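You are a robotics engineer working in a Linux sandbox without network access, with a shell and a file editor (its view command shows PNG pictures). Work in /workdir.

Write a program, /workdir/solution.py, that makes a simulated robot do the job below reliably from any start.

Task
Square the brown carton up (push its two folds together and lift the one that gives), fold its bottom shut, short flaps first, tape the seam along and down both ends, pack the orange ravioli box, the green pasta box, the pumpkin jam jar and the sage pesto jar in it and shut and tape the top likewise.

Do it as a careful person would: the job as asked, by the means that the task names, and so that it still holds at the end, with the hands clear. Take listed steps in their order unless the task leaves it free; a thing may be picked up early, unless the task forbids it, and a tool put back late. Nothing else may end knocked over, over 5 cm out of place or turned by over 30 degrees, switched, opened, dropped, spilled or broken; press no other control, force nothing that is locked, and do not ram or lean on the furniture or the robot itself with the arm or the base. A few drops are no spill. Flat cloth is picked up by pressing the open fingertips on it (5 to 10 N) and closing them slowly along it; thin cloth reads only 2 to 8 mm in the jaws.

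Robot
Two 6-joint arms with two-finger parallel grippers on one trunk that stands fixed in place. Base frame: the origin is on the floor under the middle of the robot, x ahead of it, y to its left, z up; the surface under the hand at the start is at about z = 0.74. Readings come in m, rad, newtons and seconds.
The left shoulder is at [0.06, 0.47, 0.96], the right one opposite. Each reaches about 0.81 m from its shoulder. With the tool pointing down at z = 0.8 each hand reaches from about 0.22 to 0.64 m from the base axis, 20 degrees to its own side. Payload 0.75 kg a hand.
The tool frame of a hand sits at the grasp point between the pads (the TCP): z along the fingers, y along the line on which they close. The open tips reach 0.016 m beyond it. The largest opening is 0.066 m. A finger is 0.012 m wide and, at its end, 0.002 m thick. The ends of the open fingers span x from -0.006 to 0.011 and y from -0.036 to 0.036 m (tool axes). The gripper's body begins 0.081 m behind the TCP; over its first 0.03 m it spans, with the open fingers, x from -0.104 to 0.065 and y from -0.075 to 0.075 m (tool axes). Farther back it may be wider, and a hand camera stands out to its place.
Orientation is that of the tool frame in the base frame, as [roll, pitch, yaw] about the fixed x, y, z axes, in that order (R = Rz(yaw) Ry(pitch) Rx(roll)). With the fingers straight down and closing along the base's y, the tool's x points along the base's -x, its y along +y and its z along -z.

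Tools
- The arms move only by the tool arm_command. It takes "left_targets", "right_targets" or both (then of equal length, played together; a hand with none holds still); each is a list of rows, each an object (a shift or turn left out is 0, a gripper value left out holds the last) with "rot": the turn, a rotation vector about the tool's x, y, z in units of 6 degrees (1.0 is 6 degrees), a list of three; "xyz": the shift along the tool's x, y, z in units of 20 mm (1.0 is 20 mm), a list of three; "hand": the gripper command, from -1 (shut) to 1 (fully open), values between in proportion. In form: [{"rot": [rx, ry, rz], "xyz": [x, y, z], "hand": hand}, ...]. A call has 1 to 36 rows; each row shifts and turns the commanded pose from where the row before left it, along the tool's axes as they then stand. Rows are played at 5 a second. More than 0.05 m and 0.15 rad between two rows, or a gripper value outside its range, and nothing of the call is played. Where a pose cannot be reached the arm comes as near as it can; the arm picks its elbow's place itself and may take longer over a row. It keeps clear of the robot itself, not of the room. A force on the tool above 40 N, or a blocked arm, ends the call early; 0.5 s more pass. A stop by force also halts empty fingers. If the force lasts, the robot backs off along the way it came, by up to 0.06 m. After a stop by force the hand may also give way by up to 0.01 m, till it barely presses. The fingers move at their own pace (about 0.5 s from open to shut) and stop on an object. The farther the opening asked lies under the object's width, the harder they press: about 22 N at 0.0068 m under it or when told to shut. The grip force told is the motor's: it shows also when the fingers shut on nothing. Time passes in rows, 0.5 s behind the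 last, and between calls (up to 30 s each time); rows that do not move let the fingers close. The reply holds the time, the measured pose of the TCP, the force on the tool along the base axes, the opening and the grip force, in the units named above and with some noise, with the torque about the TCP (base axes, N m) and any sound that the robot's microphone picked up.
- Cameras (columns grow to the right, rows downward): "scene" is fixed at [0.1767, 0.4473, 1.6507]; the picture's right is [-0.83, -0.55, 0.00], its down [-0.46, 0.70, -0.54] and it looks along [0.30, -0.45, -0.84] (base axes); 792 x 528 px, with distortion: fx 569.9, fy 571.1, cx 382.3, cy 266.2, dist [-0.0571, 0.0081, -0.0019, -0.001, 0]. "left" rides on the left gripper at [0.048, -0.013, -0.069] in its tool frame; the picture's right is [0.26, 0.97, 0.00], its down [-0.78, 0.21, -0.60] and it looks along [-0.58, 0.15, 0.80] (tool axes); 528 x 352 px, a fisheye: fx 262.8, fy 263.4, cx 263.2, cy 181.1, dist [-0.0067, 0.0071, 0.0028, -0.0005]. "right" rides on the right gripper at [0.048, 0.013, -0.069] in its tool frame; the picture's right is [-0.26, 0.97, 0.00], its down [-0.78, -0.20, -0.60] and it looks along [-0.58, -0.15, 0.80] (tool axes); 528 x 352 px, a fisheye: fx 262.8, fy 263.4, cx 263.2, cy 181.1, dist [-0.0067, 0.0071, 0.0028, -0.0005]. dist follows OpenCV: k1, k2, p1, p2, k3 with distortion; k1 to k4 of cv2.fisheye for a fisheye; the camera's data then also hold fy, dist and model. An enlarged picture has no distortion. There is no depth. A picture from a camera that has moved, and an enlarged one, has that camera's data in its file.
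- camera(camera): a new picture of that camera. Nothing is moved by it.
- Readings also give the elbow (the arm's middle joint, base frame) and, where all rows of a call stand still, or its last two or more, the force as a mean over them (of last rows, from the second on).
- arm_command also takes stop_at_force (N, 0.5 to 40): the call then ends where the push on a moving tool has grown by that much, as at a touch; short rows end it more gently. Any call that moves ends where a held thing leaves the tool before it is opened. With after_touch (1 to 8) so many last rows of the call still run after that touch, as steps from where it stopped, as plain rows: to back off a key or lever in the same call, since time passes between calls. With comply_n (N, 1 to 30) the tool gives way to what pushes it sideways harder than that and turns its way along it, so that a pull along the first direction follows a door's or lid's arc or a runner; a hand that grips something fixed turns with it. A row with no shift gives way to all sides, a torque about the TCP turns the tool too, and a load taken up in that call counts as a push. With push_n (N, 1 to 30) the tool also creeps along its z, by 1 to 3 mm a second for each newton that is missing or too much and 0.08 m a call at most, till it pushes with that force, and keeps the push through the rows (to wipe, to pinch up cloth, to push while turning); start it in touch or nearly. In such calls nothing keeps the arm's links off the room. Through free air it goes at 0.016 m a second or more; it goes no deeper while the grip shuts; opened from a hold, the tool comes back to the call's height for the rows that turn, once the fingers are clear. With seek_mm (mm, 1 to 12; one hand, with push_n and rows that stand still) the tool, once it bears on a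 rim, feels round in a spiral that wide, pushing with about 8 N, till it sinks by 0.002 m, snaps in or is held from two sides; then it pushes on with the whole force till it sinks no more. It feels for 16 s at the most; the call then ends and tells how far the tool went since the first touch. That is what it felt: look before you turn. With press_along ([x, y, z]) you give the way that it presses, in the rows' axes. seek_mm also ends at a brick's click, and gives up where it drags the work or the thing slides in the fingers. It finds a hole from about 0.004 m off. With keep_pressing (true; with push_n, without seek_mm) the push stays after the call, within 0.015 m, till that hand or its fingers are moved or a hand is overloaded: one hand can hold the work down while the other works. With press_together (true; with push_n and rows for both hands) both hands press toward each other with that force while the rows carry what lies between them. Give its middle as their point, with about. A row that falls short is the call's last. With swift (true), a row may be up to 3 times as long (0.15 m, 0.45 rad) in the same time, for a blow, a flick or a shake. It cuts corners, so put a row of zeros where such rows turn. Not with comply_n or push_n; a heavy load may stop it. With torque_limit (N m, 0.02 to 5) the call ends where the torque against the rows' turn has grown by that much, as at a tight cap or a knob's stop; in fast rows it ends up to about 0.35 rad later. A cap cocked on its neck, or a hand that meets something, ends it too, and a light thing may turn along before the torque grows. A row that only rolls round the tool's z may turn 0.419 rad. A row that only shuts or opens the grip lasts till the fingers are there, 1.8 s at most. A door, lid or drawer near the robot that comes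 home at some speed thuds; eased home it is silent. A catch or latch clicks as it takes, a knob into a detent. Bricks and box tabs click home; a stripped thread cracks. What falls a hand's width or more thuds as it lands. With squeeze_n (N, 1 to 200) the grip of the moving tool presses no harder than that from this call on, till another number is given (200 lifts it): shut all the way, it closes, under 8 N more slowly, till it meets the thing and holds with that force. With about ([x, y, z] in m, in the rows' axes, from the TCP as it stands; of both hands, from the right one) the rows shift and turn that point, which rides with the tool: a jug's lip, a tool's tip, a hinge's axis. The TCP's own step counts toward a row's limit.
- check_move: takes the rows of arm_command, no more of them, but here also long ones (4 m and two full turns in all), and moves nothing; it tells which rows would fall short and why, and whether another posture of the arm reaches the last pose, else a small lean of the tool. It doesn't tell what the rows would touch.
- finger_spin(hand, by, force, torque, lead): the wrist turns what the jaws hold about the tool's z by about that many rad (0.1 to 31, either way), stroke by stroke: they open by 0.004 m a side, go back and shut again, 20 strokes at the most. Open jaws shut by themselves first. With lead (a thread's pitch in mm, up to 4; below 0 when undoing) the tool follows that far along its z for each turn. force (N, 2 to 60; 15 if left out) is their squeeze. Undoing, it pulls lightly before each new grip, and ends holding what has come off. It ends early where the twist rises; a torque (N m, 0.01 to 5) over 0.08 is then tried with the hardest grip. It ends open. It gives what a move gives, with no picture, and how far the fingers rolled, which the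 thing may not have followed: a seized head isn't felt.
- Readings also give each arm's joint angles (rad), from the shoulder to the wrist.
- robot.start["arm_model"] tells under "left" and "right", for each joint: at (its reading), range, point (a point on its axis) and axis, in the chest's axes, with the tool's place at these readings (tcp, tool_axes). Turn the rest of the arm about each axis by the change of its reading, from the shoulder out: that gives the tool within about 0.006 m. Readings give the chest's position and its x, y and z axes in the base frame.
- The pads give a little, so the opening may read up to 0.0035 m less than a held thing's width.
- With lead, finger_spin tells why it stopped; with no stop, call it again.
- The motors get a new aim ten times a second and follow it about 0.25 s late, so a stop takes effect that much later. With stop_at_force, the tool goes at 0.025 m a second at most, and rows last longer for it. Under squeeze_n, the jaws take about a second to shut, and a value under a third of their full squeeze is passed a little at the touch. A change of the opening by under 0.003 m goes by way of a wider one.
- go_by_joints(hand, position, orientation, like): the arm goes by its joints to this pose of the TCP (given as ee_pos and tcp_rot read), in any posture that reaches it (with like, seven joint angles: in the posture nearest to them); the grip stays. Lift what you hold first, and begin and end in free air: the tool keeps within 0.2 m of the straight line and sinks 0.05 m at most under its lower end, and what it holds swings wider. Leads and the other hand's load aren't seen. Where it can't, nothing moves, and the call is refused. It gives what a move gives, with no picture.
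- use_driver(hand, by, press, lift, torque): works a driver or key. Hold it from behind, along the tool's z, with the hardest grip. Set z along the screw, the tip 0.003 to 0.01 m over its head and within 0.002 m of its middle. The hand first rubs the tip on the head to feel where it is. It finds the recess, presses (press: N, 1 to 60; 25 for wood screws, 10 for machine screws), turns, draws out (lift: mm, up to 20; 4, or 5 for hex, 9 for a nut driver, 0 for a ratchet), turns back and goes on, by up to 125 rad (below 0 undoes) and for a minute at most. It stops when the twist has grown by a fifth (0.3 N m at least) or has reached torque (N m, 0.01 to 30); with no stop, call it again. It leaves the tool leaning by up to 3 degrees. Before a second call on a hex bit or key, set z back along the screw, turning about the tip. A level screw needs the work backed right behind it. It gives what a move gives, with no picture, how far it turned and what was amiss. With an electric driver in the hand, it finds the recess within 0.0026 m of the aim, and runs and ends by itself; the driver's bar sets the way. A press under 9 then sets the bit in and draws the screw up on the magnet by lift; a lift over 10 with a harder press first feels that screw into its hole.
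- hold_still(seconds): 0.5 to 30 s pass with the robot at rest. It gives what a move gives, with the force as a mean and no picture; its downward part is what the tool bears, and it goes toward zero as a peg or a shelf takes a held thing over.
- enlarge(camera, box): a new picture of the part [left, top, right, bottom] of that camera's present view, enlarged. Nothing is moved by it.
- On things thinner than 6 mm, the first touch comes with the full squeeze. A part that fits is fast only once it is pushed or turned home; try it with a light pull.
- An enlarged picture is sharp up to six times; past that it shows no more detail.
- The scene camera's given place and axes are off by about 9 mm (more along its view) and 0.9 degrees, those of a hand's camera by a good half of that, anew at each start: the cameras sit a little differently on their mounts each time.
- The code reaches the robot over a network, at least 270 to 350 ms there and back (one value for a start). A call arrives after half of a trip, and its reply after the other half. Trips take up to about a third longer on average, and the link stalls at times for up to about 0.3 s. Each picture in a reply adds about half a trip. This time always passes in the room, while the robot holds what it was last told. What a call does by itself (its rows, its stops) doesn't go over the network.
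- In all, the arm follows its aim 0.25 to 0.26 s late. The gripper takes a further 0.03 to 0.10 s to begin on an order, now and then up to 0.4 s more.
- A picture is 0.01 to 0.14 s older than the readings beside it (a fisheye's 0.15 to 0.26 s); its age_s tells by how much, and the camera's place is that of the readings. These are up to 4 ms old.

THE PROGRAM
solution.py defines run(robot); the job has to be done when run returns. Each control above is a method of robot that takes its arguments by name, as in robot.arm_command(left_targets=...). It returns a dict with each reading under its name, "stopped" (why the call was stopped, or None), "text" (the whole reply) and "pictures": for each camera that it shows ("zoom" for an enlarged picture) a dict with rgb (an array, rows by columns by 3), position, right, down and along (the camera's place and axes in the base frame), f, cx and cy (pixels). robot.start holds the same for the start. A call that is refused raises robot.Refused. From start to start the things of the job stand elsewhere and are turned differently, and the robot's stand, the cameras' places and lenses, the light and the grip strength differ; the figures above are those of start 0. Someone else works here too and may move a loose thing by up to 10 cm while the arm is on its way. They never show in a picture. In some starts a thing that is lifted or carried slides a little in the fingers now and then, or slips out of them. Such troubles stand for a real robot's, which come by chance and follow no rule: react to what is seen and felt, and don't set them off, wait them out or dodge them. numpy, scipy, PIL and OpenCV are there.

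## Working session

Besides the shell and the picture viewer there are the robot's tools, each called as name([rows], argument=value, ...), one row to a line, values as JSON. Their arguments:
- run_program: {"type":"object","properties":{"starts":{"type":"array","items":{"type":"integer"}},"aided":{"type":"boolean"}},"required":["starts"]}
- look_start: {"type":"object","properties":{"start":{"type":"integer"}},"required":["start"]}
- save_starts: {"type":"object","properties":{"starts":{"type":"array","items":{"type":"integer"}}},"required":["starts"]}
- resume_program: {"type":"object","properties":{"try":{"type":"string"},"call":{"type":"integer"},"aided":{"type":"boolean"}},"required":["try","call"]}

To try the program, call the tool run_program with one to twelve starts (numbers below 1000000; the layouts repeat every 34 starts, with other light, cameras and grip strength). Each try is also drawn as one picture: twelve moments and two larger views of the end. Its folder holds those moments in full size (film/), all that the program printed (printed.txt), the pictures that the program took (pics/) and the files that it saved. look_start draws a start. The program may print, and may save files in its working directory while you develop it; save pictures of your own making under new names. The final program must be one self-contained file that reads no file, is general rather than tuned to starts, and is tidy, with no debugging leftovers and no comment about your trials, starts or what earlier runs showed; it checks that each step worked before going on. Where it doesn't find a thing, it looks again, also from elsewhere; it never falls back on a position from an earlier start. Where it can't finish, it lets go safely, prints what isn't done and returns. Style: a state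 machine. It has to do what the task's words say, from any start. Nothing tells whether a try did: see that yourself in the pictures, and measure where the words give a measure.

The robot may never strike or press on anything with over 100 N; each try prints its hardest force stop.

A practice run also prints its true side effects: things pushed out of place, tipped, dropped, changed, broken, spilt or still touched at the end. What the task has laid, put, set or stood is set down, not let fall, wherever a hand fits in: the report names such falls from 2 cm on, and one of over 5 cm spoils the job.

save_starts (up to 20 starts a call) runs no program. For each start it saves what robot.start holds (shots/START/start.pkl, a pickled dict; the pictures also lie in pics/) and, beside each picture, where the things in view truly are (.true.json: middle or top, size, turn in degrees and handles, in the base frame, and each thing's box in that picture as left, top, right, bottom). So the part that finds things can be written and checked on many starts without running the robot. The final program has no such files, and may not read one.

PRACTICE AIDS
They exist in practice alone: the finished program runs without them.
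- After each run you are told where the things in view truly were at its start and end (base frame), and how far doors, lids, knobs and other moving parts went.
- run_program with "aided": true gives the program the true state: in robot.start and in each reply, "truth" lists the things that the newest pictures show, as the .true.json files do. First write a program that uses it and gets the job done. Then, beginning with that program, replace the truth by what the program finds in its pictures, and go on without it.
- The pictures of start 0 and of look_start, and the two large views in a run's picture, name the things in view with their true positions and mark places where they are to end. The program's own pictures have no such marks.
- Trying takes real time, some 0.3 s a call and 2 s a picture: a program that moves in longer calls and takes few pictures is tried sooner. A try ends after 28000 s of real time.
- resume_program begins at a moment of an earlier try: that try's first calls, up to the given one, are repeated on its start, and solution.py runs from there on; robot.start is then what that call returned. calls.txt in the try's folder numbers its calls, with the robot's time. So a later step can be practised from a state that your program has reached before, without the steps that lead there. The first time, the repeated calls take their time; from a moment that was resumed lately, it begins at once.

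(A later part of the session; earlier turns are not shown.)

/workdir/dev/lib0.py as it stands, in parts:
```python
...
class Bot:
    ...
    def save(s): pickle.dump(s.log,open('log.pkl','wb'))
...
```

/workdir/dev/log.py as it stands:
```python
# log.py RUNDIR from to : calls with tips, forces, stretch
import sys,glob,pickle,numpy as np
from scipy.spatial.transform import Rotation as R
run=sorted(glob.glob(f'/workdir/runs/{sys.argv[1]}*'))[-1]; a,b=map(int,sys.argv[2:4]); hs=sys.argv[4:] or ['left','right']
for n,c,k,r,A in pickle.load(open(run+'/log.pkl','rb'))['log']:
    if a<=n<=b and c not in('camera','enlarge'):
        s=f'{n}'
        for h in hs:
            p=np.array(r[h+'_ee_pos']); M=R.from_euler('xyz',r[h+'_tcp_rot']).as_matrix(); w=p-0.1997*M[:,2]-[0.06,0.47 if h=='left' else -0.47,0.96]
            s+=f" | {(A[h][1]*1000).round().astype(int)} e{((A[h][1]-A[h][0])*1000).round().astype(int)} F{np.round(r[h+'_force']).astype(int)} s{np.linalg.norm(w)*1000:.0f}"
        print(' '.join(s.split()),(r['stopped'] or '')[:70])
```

```bash
cd /workdir; ls runs | sed 's/_start.*//' | uniq -c | tr '\n' ' '
```

```text
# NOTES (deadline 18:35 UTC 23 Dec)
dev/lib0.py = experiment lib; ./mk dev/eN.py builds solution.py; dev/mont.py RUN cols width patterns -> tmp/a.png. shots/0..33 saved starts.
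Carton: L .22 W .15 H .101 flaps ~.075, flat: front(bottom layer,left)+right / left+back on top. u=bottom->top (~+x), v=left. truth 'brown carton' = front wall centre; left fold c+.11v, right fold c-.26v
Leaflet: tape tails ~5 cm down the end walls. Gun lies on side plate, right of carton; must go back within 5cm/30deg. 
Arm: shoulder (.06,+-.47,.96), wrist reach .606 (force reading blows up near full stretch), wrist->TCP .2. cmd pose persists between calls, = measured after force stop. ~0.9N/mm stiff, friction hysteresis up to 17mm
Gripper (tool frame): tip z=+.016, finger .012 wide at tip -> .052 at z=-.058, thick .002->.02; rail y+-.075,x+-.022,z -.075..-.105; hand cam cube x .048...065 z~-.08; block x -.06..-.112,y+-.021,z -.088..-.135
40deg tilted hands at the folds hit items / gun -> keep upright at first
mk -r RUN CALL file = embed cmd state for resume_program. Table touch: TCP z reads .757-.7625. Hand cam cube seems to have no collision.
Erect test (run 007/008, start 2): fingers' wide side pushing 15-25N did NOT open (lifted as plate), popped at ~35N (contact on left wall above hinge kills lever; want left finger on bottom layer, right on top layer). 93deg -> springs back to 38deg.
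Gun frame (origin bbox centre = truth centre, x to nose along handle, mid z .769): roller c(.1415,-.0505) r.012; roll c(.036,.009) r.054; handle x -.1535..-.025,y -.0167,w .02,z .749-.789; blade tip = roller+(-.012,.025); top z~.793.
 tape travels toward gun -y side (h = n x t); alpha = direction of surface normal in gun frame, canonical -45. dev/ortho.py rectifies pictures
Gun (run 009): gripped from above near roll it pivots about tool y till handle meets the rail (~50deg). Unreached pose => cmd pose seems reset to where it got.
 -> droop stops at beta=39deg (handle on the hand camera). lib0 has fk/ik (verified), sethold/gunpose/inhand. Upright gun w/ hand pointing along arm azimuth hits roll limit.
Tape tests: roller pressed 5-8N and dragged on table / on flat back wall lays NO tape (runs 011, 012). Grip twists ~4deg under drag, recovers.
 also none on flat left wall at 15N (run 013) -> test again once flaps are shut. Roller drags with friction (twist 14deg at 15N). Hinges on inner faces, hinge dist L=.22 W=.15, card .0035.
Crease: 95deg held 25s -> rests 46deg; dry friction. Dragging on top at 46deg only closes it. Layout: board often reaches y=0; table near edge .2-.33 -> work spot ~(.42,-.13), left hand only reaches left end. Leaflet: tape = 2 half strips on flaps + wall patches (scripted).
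Rail in lean plane (25deg) lands on jars 11cm away (46N spike). Near items: rail parallel to fold, lean<=25. Long thinking costs real time (check date).
      1 003       1 004       1 005       1 006       1 007       1 008       1 009       1 010       1 011       1 012       1 013       1 014       1 015       1 016       1 017       1 018       1 019       1 020       1 021       1 022       1 023       1 024       1 025       1 026       6 027       1 028       1 029       1 030       1 031       1 032       1 033       1 034       1 035       5 036       4 037       1 038       4 039       4 040       1 041       1 042       1 043       1 044       1 045       1 046       1 047       1 048       1 049       1 050       1 051       1 052       8 053       8 054 
```

```bash
cd /workdir && grep -n "def crack" -A42 tmp/src_053/d_job.py | head -70; grep -h "span\|given\|planted" runs/053*/out.txt | tr -s ' ' | cut -c1-150
```

```text
[32] span 21.0 [2 2 1] [0 9 0] [-7. 20. 1.] [ 9. -14. -5.] lw=2 | [ 473 -180 746] 2 t0 e [2 2 1] [0 9 0]
[34] given 41 90 [-4. 4. -0.] [-0. 0. -6.] lw=2 | [ 475 -196 747] 5 t1 e [ -7 -13 5] [-7 27 0]
[20] span 28.0 [ 4 -5 3] [-18 34 6] [ 0. 0. -4.] [-1. -2. -4.] lw=2 | [390 -96 746] 18 t0 e [ 4 -5 3] [-18 34 6]
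[22] given 37 88 [ 1. 0. -3.] [ 0. -0. -6.] lw=2 | [391 -96 746] 18 t0 e [ 5 -7 5] [-20 32 -2]
[30] span 10.0 [0 0 0] [-3 -5 3] [-5. 17. 12.] [ 8. -22. -3.] lw=3 | [ 328 -296 748] 17 t0 e [0 0 0] [-3 -5 3]
[32] given 9 89 [-4. 11. 1.] [ 1. -7. -6.] lbf=2 lw=27 | [ 328 -290 792] 17 t4 e [ 3 -4 1] [-7 2 -1]
[34] given 14 95 [-3. 13. 0.] [ 5. -9. -5.] lbf=2 lw=36 | [ 328 -290 796] 17 t2 e [ 5 -6 2] [-8 5 0]
[36] given 22 102 [-3. 15. -2.] [ 8. -10. -1.] lbf=2 lw=43 | [ 328 -288 800] 17 t2 e [ 8 -8 3] [-11 10 2]
[34] span 19.0 [ 2 -1 2] [-8 10 0] [-6. 16. 1.] [ 17. -12. -6.] lw=2 | [ 486 -194 746] 17 t0 e [ 2 -1 2] [-8 10 0]
[36] given 20 91 [-1. 7. -1.] [ 3. -6. -2.] lw=40 | [ 484 -179 792] 17 t0 e [ 4 -1 1] [-11 19 1]
[20] span 20.0 [1 0 0] [1 3 1] [-2. 14. 16.] [ -7. -19. 5.] lw=2 | [ 398 -174 746] -6 t0 e [1 0 0] [1 3 1]
[22] given 9 89 [-4. 14. 14.] [-1. -4. -6.] lw=29 | [ 403 -164 790] -5 t3 e [1 0 0] [-4 10 -1]
[24] given 15 94 [ 0. 10. 11.] [-0. -5. -6.] lw=37 | [ 404 -164 792] -5 t1 e [ 2 -3 0] [-3 14 -1]
[26] given 21 99 [-3. 16. 12.] [ 0. -4. -6.] lw=42 | [ 405 -163 796] -5 t0 e [ 1 -6 0] [-5 18 -1]
[33] span 24.0 [3 0 1] [-7 8 0] [ 2. 10. 0.] [ -7. -15. 3.] lw=2 | [ 315 -172 746] -4 t0 e [3 0 1] [-7 8 0]
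[35] given 8 91 [2. 5. 0.] [-1. -6. -7.] lw=27 | [ 314 -164 791] -4 t4 e [ 1 -1 0] [-1 7 1]
[37] given 15 96 [-3. 12. -1.] [-1. -4. -7.] lw=37 | [ 313 -164 796] -4 t1 e [ 1 -6 3] [-1 10 1]
[39] given 25 101 [-0. 6. -2.] [-1. -3. -7.] lw=46 | [ 312 -164 799] -4 t1 e [ 0 -11 5] [-3 13 1]
[20] span 15.0 [3 5 0] [4 0 1] [ 2. 12. 3.] [-12. -18. 6.] lw=2 | [ 420 -136 746] -15 t0 e [3 5 0] [4 0 1]
[22] given 4 89 [8. 6. 0.] [-2. -7. -6.] lw=16 | [ 422 -130 790] -15 t8 e [3 4 0] [ 4 2 -1]
[24] given 21 97 [ 5. 2. -1.] [-0. -5. -4.] lw=41 | [ 416 -132 795] -14 t1 e [-5 -7 1] [4 8 2]
```

```bash
cd /workdir && ls tmp/src_053; for d in runs/053*; do echo "-- $d"; tr -s ' ' < $d/out.txt | awk '/bent/{f=1} /fetch_gun|gun up|TROUBLE/{if(f)print; f=0} f' | cut -c1-150 | head -24; done; cat tmp/src_053/*job*.py | sed -n '/def fold_short_flaps/,/def fetch_gun/p'
```

```text
a_base.py
b_look.py
c_moves.py
d_job.py
-- runs/053_start0
-- runs/053_start14
-- runs/053_start19
-- runs/053_start23
-- runs/053_start24
[121] bent lbf=142 lw=88 rbf=138 | [ 408 -145 867] 43 t90 e [ 8 -4 18] [-6 10 3]
== fold_short_flaps done [123] 312s lbf=142 lw=88 rbf=138 | [ 408 -145 867] 43 t90
 carton [ 396 -138 866] 43 off [-13 1 1] 1 lbf=85 rbf=84 
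[139] folded btf=-2 ftf=5 lw=92 | [ 392 -135 866] 41 t90 e [-6 -7 10] [-1 1 6]
== fold_long_flaps done [141] 344s btf=-2 ftf=5 lw=92 | [ 392 -135 866] 41 t90
 carton [ 398 -133 866] 41 off [2 5 1] -3 bbf=53 fbf=53 lbf=88 lw=91 rbf=88 
 gun [ 0 -1 0] 0 0
[157] gun up 22 fbf=53 rbf=88 | ? t90 e [-1 0 -1] [ -1 -7 -10]
-- runs/053_start27
[111] bent lbf=137 rbf=138 | [ 386 -132 866] 46 t90 e [10 -4 9] [-4 6 5]
== fold_short_flaps done [113] 288s lbf=137 rbf=138 | [ 386 -132 866] 46 t90
 carton [ 382 -132 866] 46 off [-1 -1 1] 1 lbf=83 rbf=84 
[129] folded bbf=87 ftf=4 lw=92 | [ 380 -130 866] 45 t90 e [-6 -4 3] [1 2 6]
== fold_long_flaps done [131] 320s bbf=87 ftf=4 lw=92 | [ 380 -130 866] 45 t90
 carton [ 382 -133 866] 45 off [ 0 -2 1] -1 bbf=51 fbf=53 ftf=2 lbf=88 rbf=88 
 gun [0 0 0] 0 0
[147] gun up 22 fbf=53 ftf=2 rbf=88 | ? t90 e [-6 0 1] [-2 -6 -5]
-- runs/053_start5
[123] bent lbf=140 lw=88 rbf=136 | [ 324 -128 866] 41 t90 e [10 -5 11] [-6 7 2]
== fold_short_flaps done [125] 317s lbf=140 lw=88 rbf=136 | [ 324 -128 866] 41 t90
 carton [ 317 -124 866] 41 off [-7 3 1] -1 lbf=84 lw=88 rbf=82 
[140] folded lw=92 | [ 317 -120 866] 40 t90 e [-2 -4 10] [0 5 9]
== fold_long_flaps done [142] 348s lw=92 | [ 317 -120 866] 40 t90
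 carton [ 317 -125 866] 40 off [ 0 -1 1] -2 bbf=53 fbf=53 ftf=2 lbf=88 lw=91 rbf=88 
 gun [ 0 -1 0] 0 0
[158] gun up 22 bbf=53 fbf=53 ftf=2 rbf=88 | ? t90 e [-7 -1 -1] [ 1 -2 -5]
[610] bent ftf=-54 ltf=132 lw=91 rtf=123 | [ 361 -109 792] 43 t90 e [ 3 -1 3] [-1 4 2]
== fold_short_flaps done [612] 1123s ftf=-54 ltf=132 lw=91 rtf=123 | [ 361 -109 792] 43 t90
 carton [ 360 -109 792] 43 off [ 0 1 -2] 0 btf=-68 ftf=-54 ltf=79 lw=91 rtf=76 
[623] held 48 btf=-68 ltf=90 lw=91 rtf=87 | [ 362 -114 792] 45 t90 e [-2 3 -2] [-1 1 2]
[632] far btf=-68 ftf=90 ltf=93 lw=90 rtf=90 | [ 362 -114 792] 45 t90 e [-1 -5 7] [-2 1 -2]
[643] near btf=78 ftf=90 ltf=90 lw=90 rtf=90 | [ 366 -108 792] 47 t90 e [1 0 7] [3 4 6]
== tuck_flaps done [645] 1198s btf=78 ftf=90 ltf=90 lw=90 rtf=90 | [ 366 -108 792] 47 t90
 carton [ 366 -108 792] 47 off [ 6 2 -2] 4 btf=35 ftf=51 ltf=87 rtf=87 
 gun [ 8 -4 0] -1 0
[661] gun up 22 btf=35 rtf=87 | [ 366 -108 792] 47 t90 e [-8 2 4] [ 1 -2 -6]
-- runs/053_start9
[109] bent btf=2 lbf=136 lw=88 rbf=142 | [ 395 -138 866] 42 t90 e [8 0 1] [-5 10 6]
== fold_short_flaps done [111] 289s btf=2 lbf=136 lw=88 rbf=142 | [ 395 -138 866] 42 t90
 carton [ 394 -144 866] 42 off [-3 -2 1] -1 lbf=82 lw=87 rbf=86 
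[127] folded bbf=26 ftf=4 lw=88 | [ 392 -143 866] 42 t90 e [-3 -2 -2] [0 1 4]
== fold_long_flaps done [129] 321s bbf=26 ftf=4 lw=88 | [ 392 -143 866] 42 t90
 carton [ 392 -139 866] 40 off [-1 5 1] -1 bbf=22 fbf=53 lbf=88 lw=88 rbf=86 
 gun [0 0 0] 0 0
[145] gun up 22 bbf=22 fbf=53 lbf=88 rbf=86 | [ 393 -139 866] 40 t90 e [-3 -1 1] [-3 -6 -7]
    def fold_short_flaps(self):
        rig, box = self.rig, self.box
        deepest, seconds = (138, 8) if self.packed else (156, 30)
        outside = on_short_flaps(box, 0, 0.028)
        rig.enter(raised(outside), outside, *samples(lambda s: on_short_flaps(box, deepest * s, 0), 36))
        rig.reach(outside, pace=0.025)
        rig.insist(lambda s: on_short_flaps(box, 70 * ramp(s, 0.2, 1), mix(0.028, 0.004, ramp(s, 0, 0.3))), 2, 0.008)
        self.note("squared")
        if not rig.insist(lambda s: on_short_flaps(box, mix(70, deepest, s), 0.004), 3, 0.009):
            self.note("jam")
            raise Trouble("short flaps jam")
        self.note("bent")
        rig.wait(seconds)
        rig.follow(lambda s: on_short_flaps(box, mix(deepest, 92, s), 0.004 + 0.02 * s * s), 0.012, learn=1.0)
        return "tuck_flaps" if self.packed else "fold_long_flaps"

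    def tuck_flaps(self):
        """Over the goods the short flaps cannot be creased enough to stay down, so the right hand holds them."""
        rig = self.rig
        box = self.find_carton()

        def pair(angle, off):
            return on_long_flaps(box, angle, off, (0.06, -0.025), 12)

        def fold(arm):
            def path(s):
                return rig.only(arm, pair(mix(SPREAD, 90, s), mix(0.018, 0.004, ramp(s, 0.2, 0.6)))[arm is self.right])
            if not (rig.go(path(0), pace=0.009) and rig.insist(path, 6, 0.009)):
                raise Trouble("a long flap jams")
        far, near = (aim.moved(side * 0.04 * box.u) for aim, side in zip(pair(SPREAD, 0.018), (1, -1)))
        start = far, between_short_flaps(box, 0.03, 0.03)
        rig.enter(raised(start), start, pair(90, 0))
        rig.reach(start, pace=0.025)
        rig.go((None, between_short_flaps(box, -0.008, 0.03)), pace=SLOW, learn=1.0)
        rig.grip(self.right, OPEN)
        rig.go((None, between_short_flaps(box, -0.024, OPEN)), pace=0.004, learn=0.5)
        self.note("held", self.right.opening)
        fold(self.left)
        rig.go((self.left.aim.moved(NONE, -4 * Z), None), pace=SLOW)
        self.note("far")
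        rig.grip(self.right, 0.03)
        rig.go((None, between_short_flaps(box, 0.1, 0.03).moved(-0.03 * box.u)), learn=1.0)
        rig.reach((None, raised([near], 0.94)[0]), (None, near), pace=0.025)
        fold(self.right)
        self.note("near")
        rig.wait(20)
        rig.follow(lambda s: pair(mix(90, 35, s), 0.004 + 0.025 * s * s), 0.012, learn=1.0)
        return "fetch_gun"

    def fold_long_flaps(self):
        rig = self.rig
        box = self.find_carton()
        outside = on_long_flaps(box, 0, 0.028)
        rig.enter(raised(outside), outside, *samples(lambda s: on_long_flaps(box, 90 * s, 0)))
        rig.reach(outside, pace=0.025)
        if not rig.insist(lambda s: on_long_flaps(box, 90 * ramp(s, 0.1, 1), mix(0.028, 0.004, ramp(s, 0, 0.25))), 6, 0.009):
            self.note("jam")
            raise Trouble("long flaps jam")
        self.note("folded")
        rig.wait(8)
        rig.follow(lambda s: on_long_flaps(box, mix(90, 45, s), 0.004 + 0.025 * s * s), 0.012, learn=1.0)
        return "fetch_gun"

    def fetch_gun(self):bash: runs/053_start19/out.txt: No such file or directory
```

```bash
cd /workdir && cat dev/pics.py; ls runs/054_start23/pics | tr '\n' ' '; python3 dev/log.py 054_start23 133 162
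```

```text
# pics.py RUN cols width crop(l,t,r,b or -) calls... : pictures of those calls -> tmp/a.png
import sys,glob,pickle
from PIL import Image,ImageDraw
run=sorted(glob.glob(f'/workdir/runs/{sys.argv[1]}*'))[-1]; cols=int(sys.argv[2]); w=int(sys.argv[3]); crop=None if sys.argv[4]=='-' else tuple(map(int,sys.argv[4].split(',')))
calls=[e[0] for e in pickle.load(open(run+'/log.pkl','rb'))['log'] if e[1] in('camera','enlarge')]
fs=sorted(f for f in glob.glob(run+'/pics/*.png') if not f.split('/')[-1].startswith('000')); M=dict(zip(calls[::-1],fs[::-1]))
ims=[]
for a in sys.argv[5:]:
    for n in ([k for k in calls if int(a.split("-")[0])<=k<=int(a.split("-")[1])] if "-" in a else [min(calls,key=lambda k:abs(k-int(a)))]):
        im=Image.open(M[n]).convert('RGB')
        if crop and 'scene' in M[n]: im=im.crop(crop)
        im=im.resize((w,int(w*im.height/im.width)),Image.LANCZOS); ImageDraw.Draw(im).text((2,2),str(n),fill=(0,255,0),font_size=16); ims.append(im)
h=max(i.height for i in ims); W=Image.new('RGB',(cols*w,h*((len(ims)+cols-1)//cols)))
for j,im in enumerate(ims): W.paste(im,((j%cols)*w,(j//cols)*h))
W.save('/workdir/tmp/a.png')
000_left.json 000_left.png 000_right.json 000_right.png 000_scene.json 000_scene.png 003_left.json 003_left.png 004_right.json 004_right.png 005_scene.json 005_scene.png 007_left.json 007_left.png 008_right.json 008_right.png 009_scene.json 009_scene.png 023_left.json 023_left.png 024_right.json 024_right.png 025_scene.json 025_scene.png 029_left.json 029_left.png 030_right.json 030_right.png 042_scene.json 042_scene.png 045_scene.json 045_scene.png 048_scene.json 048_scene.png 054_scene.json 054_scene.png 072_left.json 072_left.png 073_right.json 073_right.png 074_scene.json 074_scene.png 078_scene.json 078_scene.png 081_scene.json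 081_scene.png 083_scene.json 083_scene.png 085_scene.json 085_scene.png 087_scene.json 087_scene.png 091_left.json 091_left.png 092_right.json 092_right.png 093_scene.json 093_scene.png 098_scene.json 098_scene.png 101_scene.json 101_scene.png 103_scene.json 103_scene.png 107_left.json 107_left.png 108_right.json 108_right.png 109_scene.json 109_scene.png 111_left.json 111_left.png 112_right.json 112_right.png 113_scene.json 113_scene.png 117_scene.json 117_scene.png 120_scene.json 120_scene.png 124_left.json 124_left.png 125_right.json 125_right.png 126_scene.json 126_scene.png 133_scene.json 133_scene.png 137_scene.json 137_scene.png 143_left.json 143_left.png 144_right.json 144_right.png 145_scene.json 145_scene.png 152_scene.json 152_scene.png 162_scene.json 162_scene.png 176_scene.json 176_scene.png 180_scene.json 180_scene.png 190_right.json 190_right.png 191_scene.json 191_scene.png 133 | [445 11 967] e[ 1 1 -2] F[0 2 3] s507 | [ 366 -151 949] e[-1 0 -2] F[2 2 4] s453 
134 | [445 11 966] e[ 1 1 -2] F[-1 2 2] s507 | [ 367 -150 909] e[0 0 1] F[2 1 5] s437 
135 | [445 11 966] e[ 0 1 -3] F[-1 2 2] s507 | [ 368 -149 910] e[1 1 2] F[ 3 3 13] s437 
136 | [445 10 966] e[ 1 1 -3] F[-1 0 2] s507 | [ 368 -148 902] e[2 2 8] F[ 1 2 13] s432 
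138 | [445 10 965] e[ 0 1 -3] F[-1 2 2] s507 | [ 368 -148 902] e[1 2 8] F[ 0 1 14] s432 
139 | [433 -3 978] e[2 1 2] F[-3 12 -1] s514 | [ 368 -148 902] e[1 2 8] F[ 0 0 13] s432 
140 | [419 -16 977] e[7 6 1] F[-3 14 -3] s515 | [ 368 -148 901] e[1 2 7] F[-3 -1 15] s431 
141 | [404 -31 968] e[7 5 3] F[-1 16 3] s517 | [ 368 -149 900] e[1 1 6] F[-5 -5 12] s431 
142 | [383 -51 957] e[-5 -6 5] F[4 0 8] s515 | [ 367 -150 899] e[0 1 5] F[-3 -1 12] s431 
143 | [376 -51 940] e[-4 -6 4] F[ 8 -10 6] s507 | [ 367 -149 898] e[0 1 4] F[-1 -1 11] s431 
144 | [369 -43 923] e[-4 -4 3] F[ 7 -12 5] s493 | [ 367 -150 898] e[0 1 4] F[-1 -1 11] s431 
145 | [367 -39 921] e[-6 0 1] F[ 4 -8 9] s492 | [ 367 -149 898] e[0 1 4] F[ 0 1 12] s431 
146 | [367 -39 921] e[-6 0 4] F[ 2 -5 14] s492 | [ 367 -149 898] e[0 1 4] F[ 0 0 12] s431 
148 | [367 -39 920] e[-6 0 3] F[ 1 -6 16] s492 | [ 367 -150 898] e[0 1 4] F[ 2 0 18] s431 
149 | [367 -38 920] e[-6 0 3] F[ 1 -4 16] s492 | [ 366 -150 1019] e[-1 1 -7] F[ 0 -1 -6] s490 
150 | [367 -38 920] e[-6 0 3] F[ 1 -4 15] s491 | [ 306 -209 973] e[-1 0 3] F[ 1 -1 4] s385 
151 | [367 -38 920] e[-6 0 3] F[ 1 -3 15] s491 | [ 306 -208 968] e[-1 1 -1] F[1 0 5] s383 
152 | [367 -38 920] e[-6 0 3] F[ 1 -4 15] s491 | [ 306 -208 968] e[-1 1 -2] F[ 0 -1 3] s383 
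153 | [367 -38 920] e[-6 0 3] F[ 1 -4 14] s491 | [ 320 -195 977] e[0 1 0] F[-6 -6 -3] s402 
154 | [369 -36 920] e[-4 2 3] F[-1 3 15] s491 | [ 337 -180 975] e[-1 -2 -1] F[-10 -10 0] s409 
155 | [378 -32 921] e[4 7 4] F[ 4 3 13] s492 | [ 355 -166 966] e[ 1 -3 1] F[-2 -4 8] s410 
156 | [383 -27 921] e[ 9 11 4] F[ 6 6 14] s491 | [ 364 -159 954] e[ 3 -3 2] F[-4 -7 10] s401 
157 | [387 -24 920] e[14 15 3] F[ 6 6 13] s491 | [ 368 -155 934] e[ 3 -4 -1] F[-4 -8 9] s392 
158 | [386 -24 920] e[13 14 3] F[ 6 3 17] s491 | [ 369 -153 921] e[ 3 -2 1] F[ 0 -2 5] s387 
159 | [385 -25 920] e[12 14 3] F[ 6 7 15] s491 | [ 368 -153 920] e[ 2 -2 0] F[ 2 -8 16] s386 
161 | [401 -28 959] e[ -5 0 -17] F[ 0 0 -4] s517 | [ 367 -152 918] e[ 0 -1 -2] F[ 4 -4 14] s387 
162 | [342 -62 966] e[1 1 6] F[ 1 -1 3] s493 | [ 366 -152 918] e[ 0 -1 -2] F[ 4 -5 14] s387 
```

```bash
cd /workdir && python3 - <<'E'
import subprocess
from PIL import Image
ims=[]
for run,calls in (('054_start23',['137','147','160']),('054_start27',['144','155','159']),('054_start14',['127','137','151'])):
    subprocess.run(['python3','dev/pics.py',run,'3','480','150,60,570,360']+calls); ims.append(Image.open('tmp/a.png').copy())
W=Image.new('RGB',(ims[0].width,sum(i.height for i in ims))); y=0
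for i in ims: W.paste(i,(0,y)); y+=i.height
W.save('tmp/a.png')
E
```

```text
(no output)
```

View /workdir/tmp/a.png

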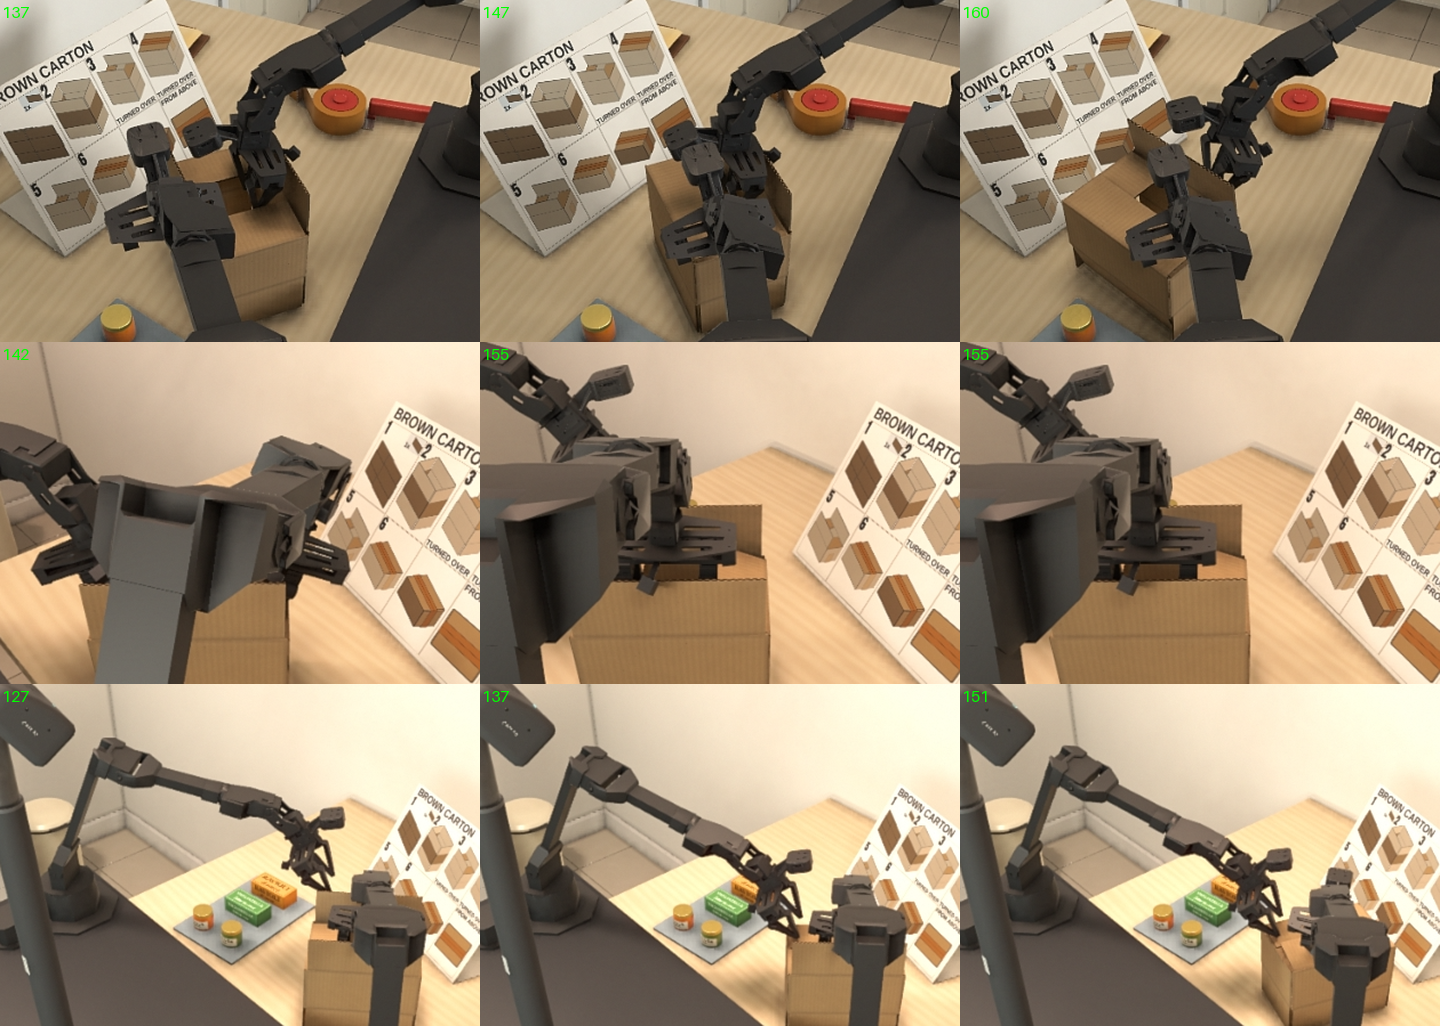

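```bash
cd /workdir && python3 dev/log.py 054_start27 151 159 | cut -c1-110; echo; python3 dev/log.py 054_start5 76 92; echo; python3 dev/log.py 054_start19 93 105 right; grep -n "def on_long_flaps" -A12 tmp/src_053/c_moves.py;  python3 - <<'E'
import subprocess
from PIL import Image
ims=[]
for run,calls in (('054_start5',['79','84','96']),('054_start19',['95','98','102'])):
    subprocess.run(['python3','dev/pics.py',run,'3','480','100,40,700,440']+calls); ims.append(Image.open('tmp/a.png').copy())
W=Image.new('RGB',(ims[0].width,sum(i.height for i in ims))); y=0
for i in ims: W.paste(i,(0,y)); y+=i.height
W.save('tmp/a.png')
E
```

```text
151 | [437 18 968] e[ 2 2 -1] F[ 2 -2 4] s498 | [ 368 -149 950] e[-2 0 -1] F[1 1 4] s456 
152 | [437 18 966] e[ 1 2 -2] F[1 0 4] s497 | [ 370 -149 907] e[ 0 0 -1] F[1 1 5] s438 
153 | [437 18 966] e[ 1 2 -3] F[2 0 2] s497 | [ 372 -147 918] e[ 2 2 10] F[-3 -4 17] s441 
154 | [436 18 965] e[ 1 2 -3] F[1 1 3] s497 | [ 375 -144 917] e[ 5 5 23] F[-1 1 27] s439 
156 | [435 17 964] e[-1 1 -4] F[1 0 2] s497 | [ 375 -143 917] e[ 5 6 23] F[ 0 0 27] s439 
157 | [423 3 976] e[-1 1 0] F[-6 13 -3] s505 | [ 375 -143 916] e[ 5 6 22] F[-1 -1 25] s439 
158 | [421 -3 979] e[14 14 3] F[-6 27 0] s512 | [ 375 -145 916] e[ 5 4 22] F[-4 -4 31] s439 
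159 | [421 -7 979] e[29 27 13] F[ 6 -6 6] s514 | [ 377 -151 921] e[ 7 -2 27] F[-2 -4 11] s438 stopped in row 3

76 | [336 32 747] e[ 0 -2 2] F[ 0 6 -2] s459 | [ 329 -314 835] e[ 0 10 2] F[-1 -5 -7] s296 
78 | [334 27 748] e[-1 -7 3] F[-2 8 -3] s459 | [ 329 -309 840] e[ 0 14 3] F[-1 -3 -6] s299 
80 | [335 23 753] e[ 1 -4 5] F[-6 10 1] s464 | [ 330 -312 841] e[ 2 -4 1] F[-6 -5 2] s301 
81 | [335 -1 859] e[ 1 -2 -2] F[ 2 -3 -5] s449 | [ 333 -264 872] e[ 4 -5 3] F[-6 -7 -2] s331 
82 | [334 -28 901] e[ 0 -3 1] F[ 0 2 -5] s455 | [ 333 -242 877] e[ 4 -4 2] F[-7 -8 -1] s344 
83 | [330 -64 937] e[-3 -3 4] F[-5 10 1] s467 | [ 333 -222 878] e[ 2 -5 -1] F[ 7 3 -1] s337 
85 | [330 -66 937] e[-2 -6 4] F[-1 3 1] s469 | [ 332 -223 879] e[ 2 -6 0] F[ 4 0 -2] s336 
86 | [330 -67 935] e[-3 -6 2] F[0 1 1] s469 | [ 332 -222 881] e[ 2 -5 2] F[ 0 0 -2] s335 
87 | [330 -67 934] e[-3 -6 1] F[0 1 0] s469 | [ 332 -222 882] e[ 2 -5 3] F[-1 -2 -1] s335 
88 | [330 -67 934] e[-3 -6 1] F[0 1 0] s469 | [ 332 -222 882] e[ 2 -5 3] F[ 0 -1 -1] s335 
89 | [336 -10 879] e[ 2 -2 3] F[-1 0 3] s418 | [ 331 -217 879] e[ 1 -6 0] F[-7 -5 -1] s358 
90 | [336 21 805] e[ 1 -1 2] F[ 2 -2 3] s395 | [ 330 -213 879] e[-1 -6 -1] F[-7 -6 -1] s361 
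91 | [335 40 797] e[ 0 0 -3] F[ 5 -6 -7] s382 | [ 330 -212 879] e[ 0 -6 0] F[-7 -5 -1] s361 
92 | [334 60 827] e[-1 -1 -2] F[ 6 -6 -6] s367 | [ 328 -238 878] e[-2 -2 -1] F[ 8 6 -1] s345 

93 | [ 197 -216 898] e[0 0 0] F[-2 0 4] s233 
94 | [ 242 -216 891] e[ 1 -1 1] F[-1 2 4] s227 
96 | [ 244 -214 904] e[0 0 0] F[-1 5 -8] s226 
97 | [ 245 -214 904] e[0 0 0] F[ 0 4 -7] s226 
99 | [ 338 -179 1016] e[-2 3 5] F[-4 -6 -2] s376 
101 | [ 443 -151 1013] e[ 6 0 31] F[-7 -6 14] s551 
103 | [ 449 -153 986] e[11 -2 20] F[18 8 28] s536 
105 | [ 436 -150 964] e[-2 0 -2] F[1 0 7] s533 
96:def on_long_flaps(box, angle, off, along=(0.02, 0.02), lean=43):
97-    """One left fingertip on the far flap, and both right fingertips on the near one."""
98-    radius = mix(0.06, 0.05, ramp(angle, 30, 90))
99-    far = box.point(WIDTH / 2 + 0.034, along[0] + 0.015 * ramp(angle, 60, 90), HEIGHT / 2)
100-    near = box.point(-WIDTH / 2, along[1], HEIGHT / 2)
101-    return (Aim(on_flap(far, -box.u, angle, radius, off), leaning(box.v, 36), opening=OPEN),
102-            Aim(on_flap(near, box.u, angle, radius, off), leaning(-box.u, lean), opening=OPEN))
103-
104-
105-def between_short_flaps(box, up, opening):
106-    """The right fingers in the gap between the short flaps' ends, clear of the far flap."""
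107-    return Aim(box.point(-0.033, 0, HEIGHT / 2 + up), leaning(-box.u, 18), opening=opening)
108-
```

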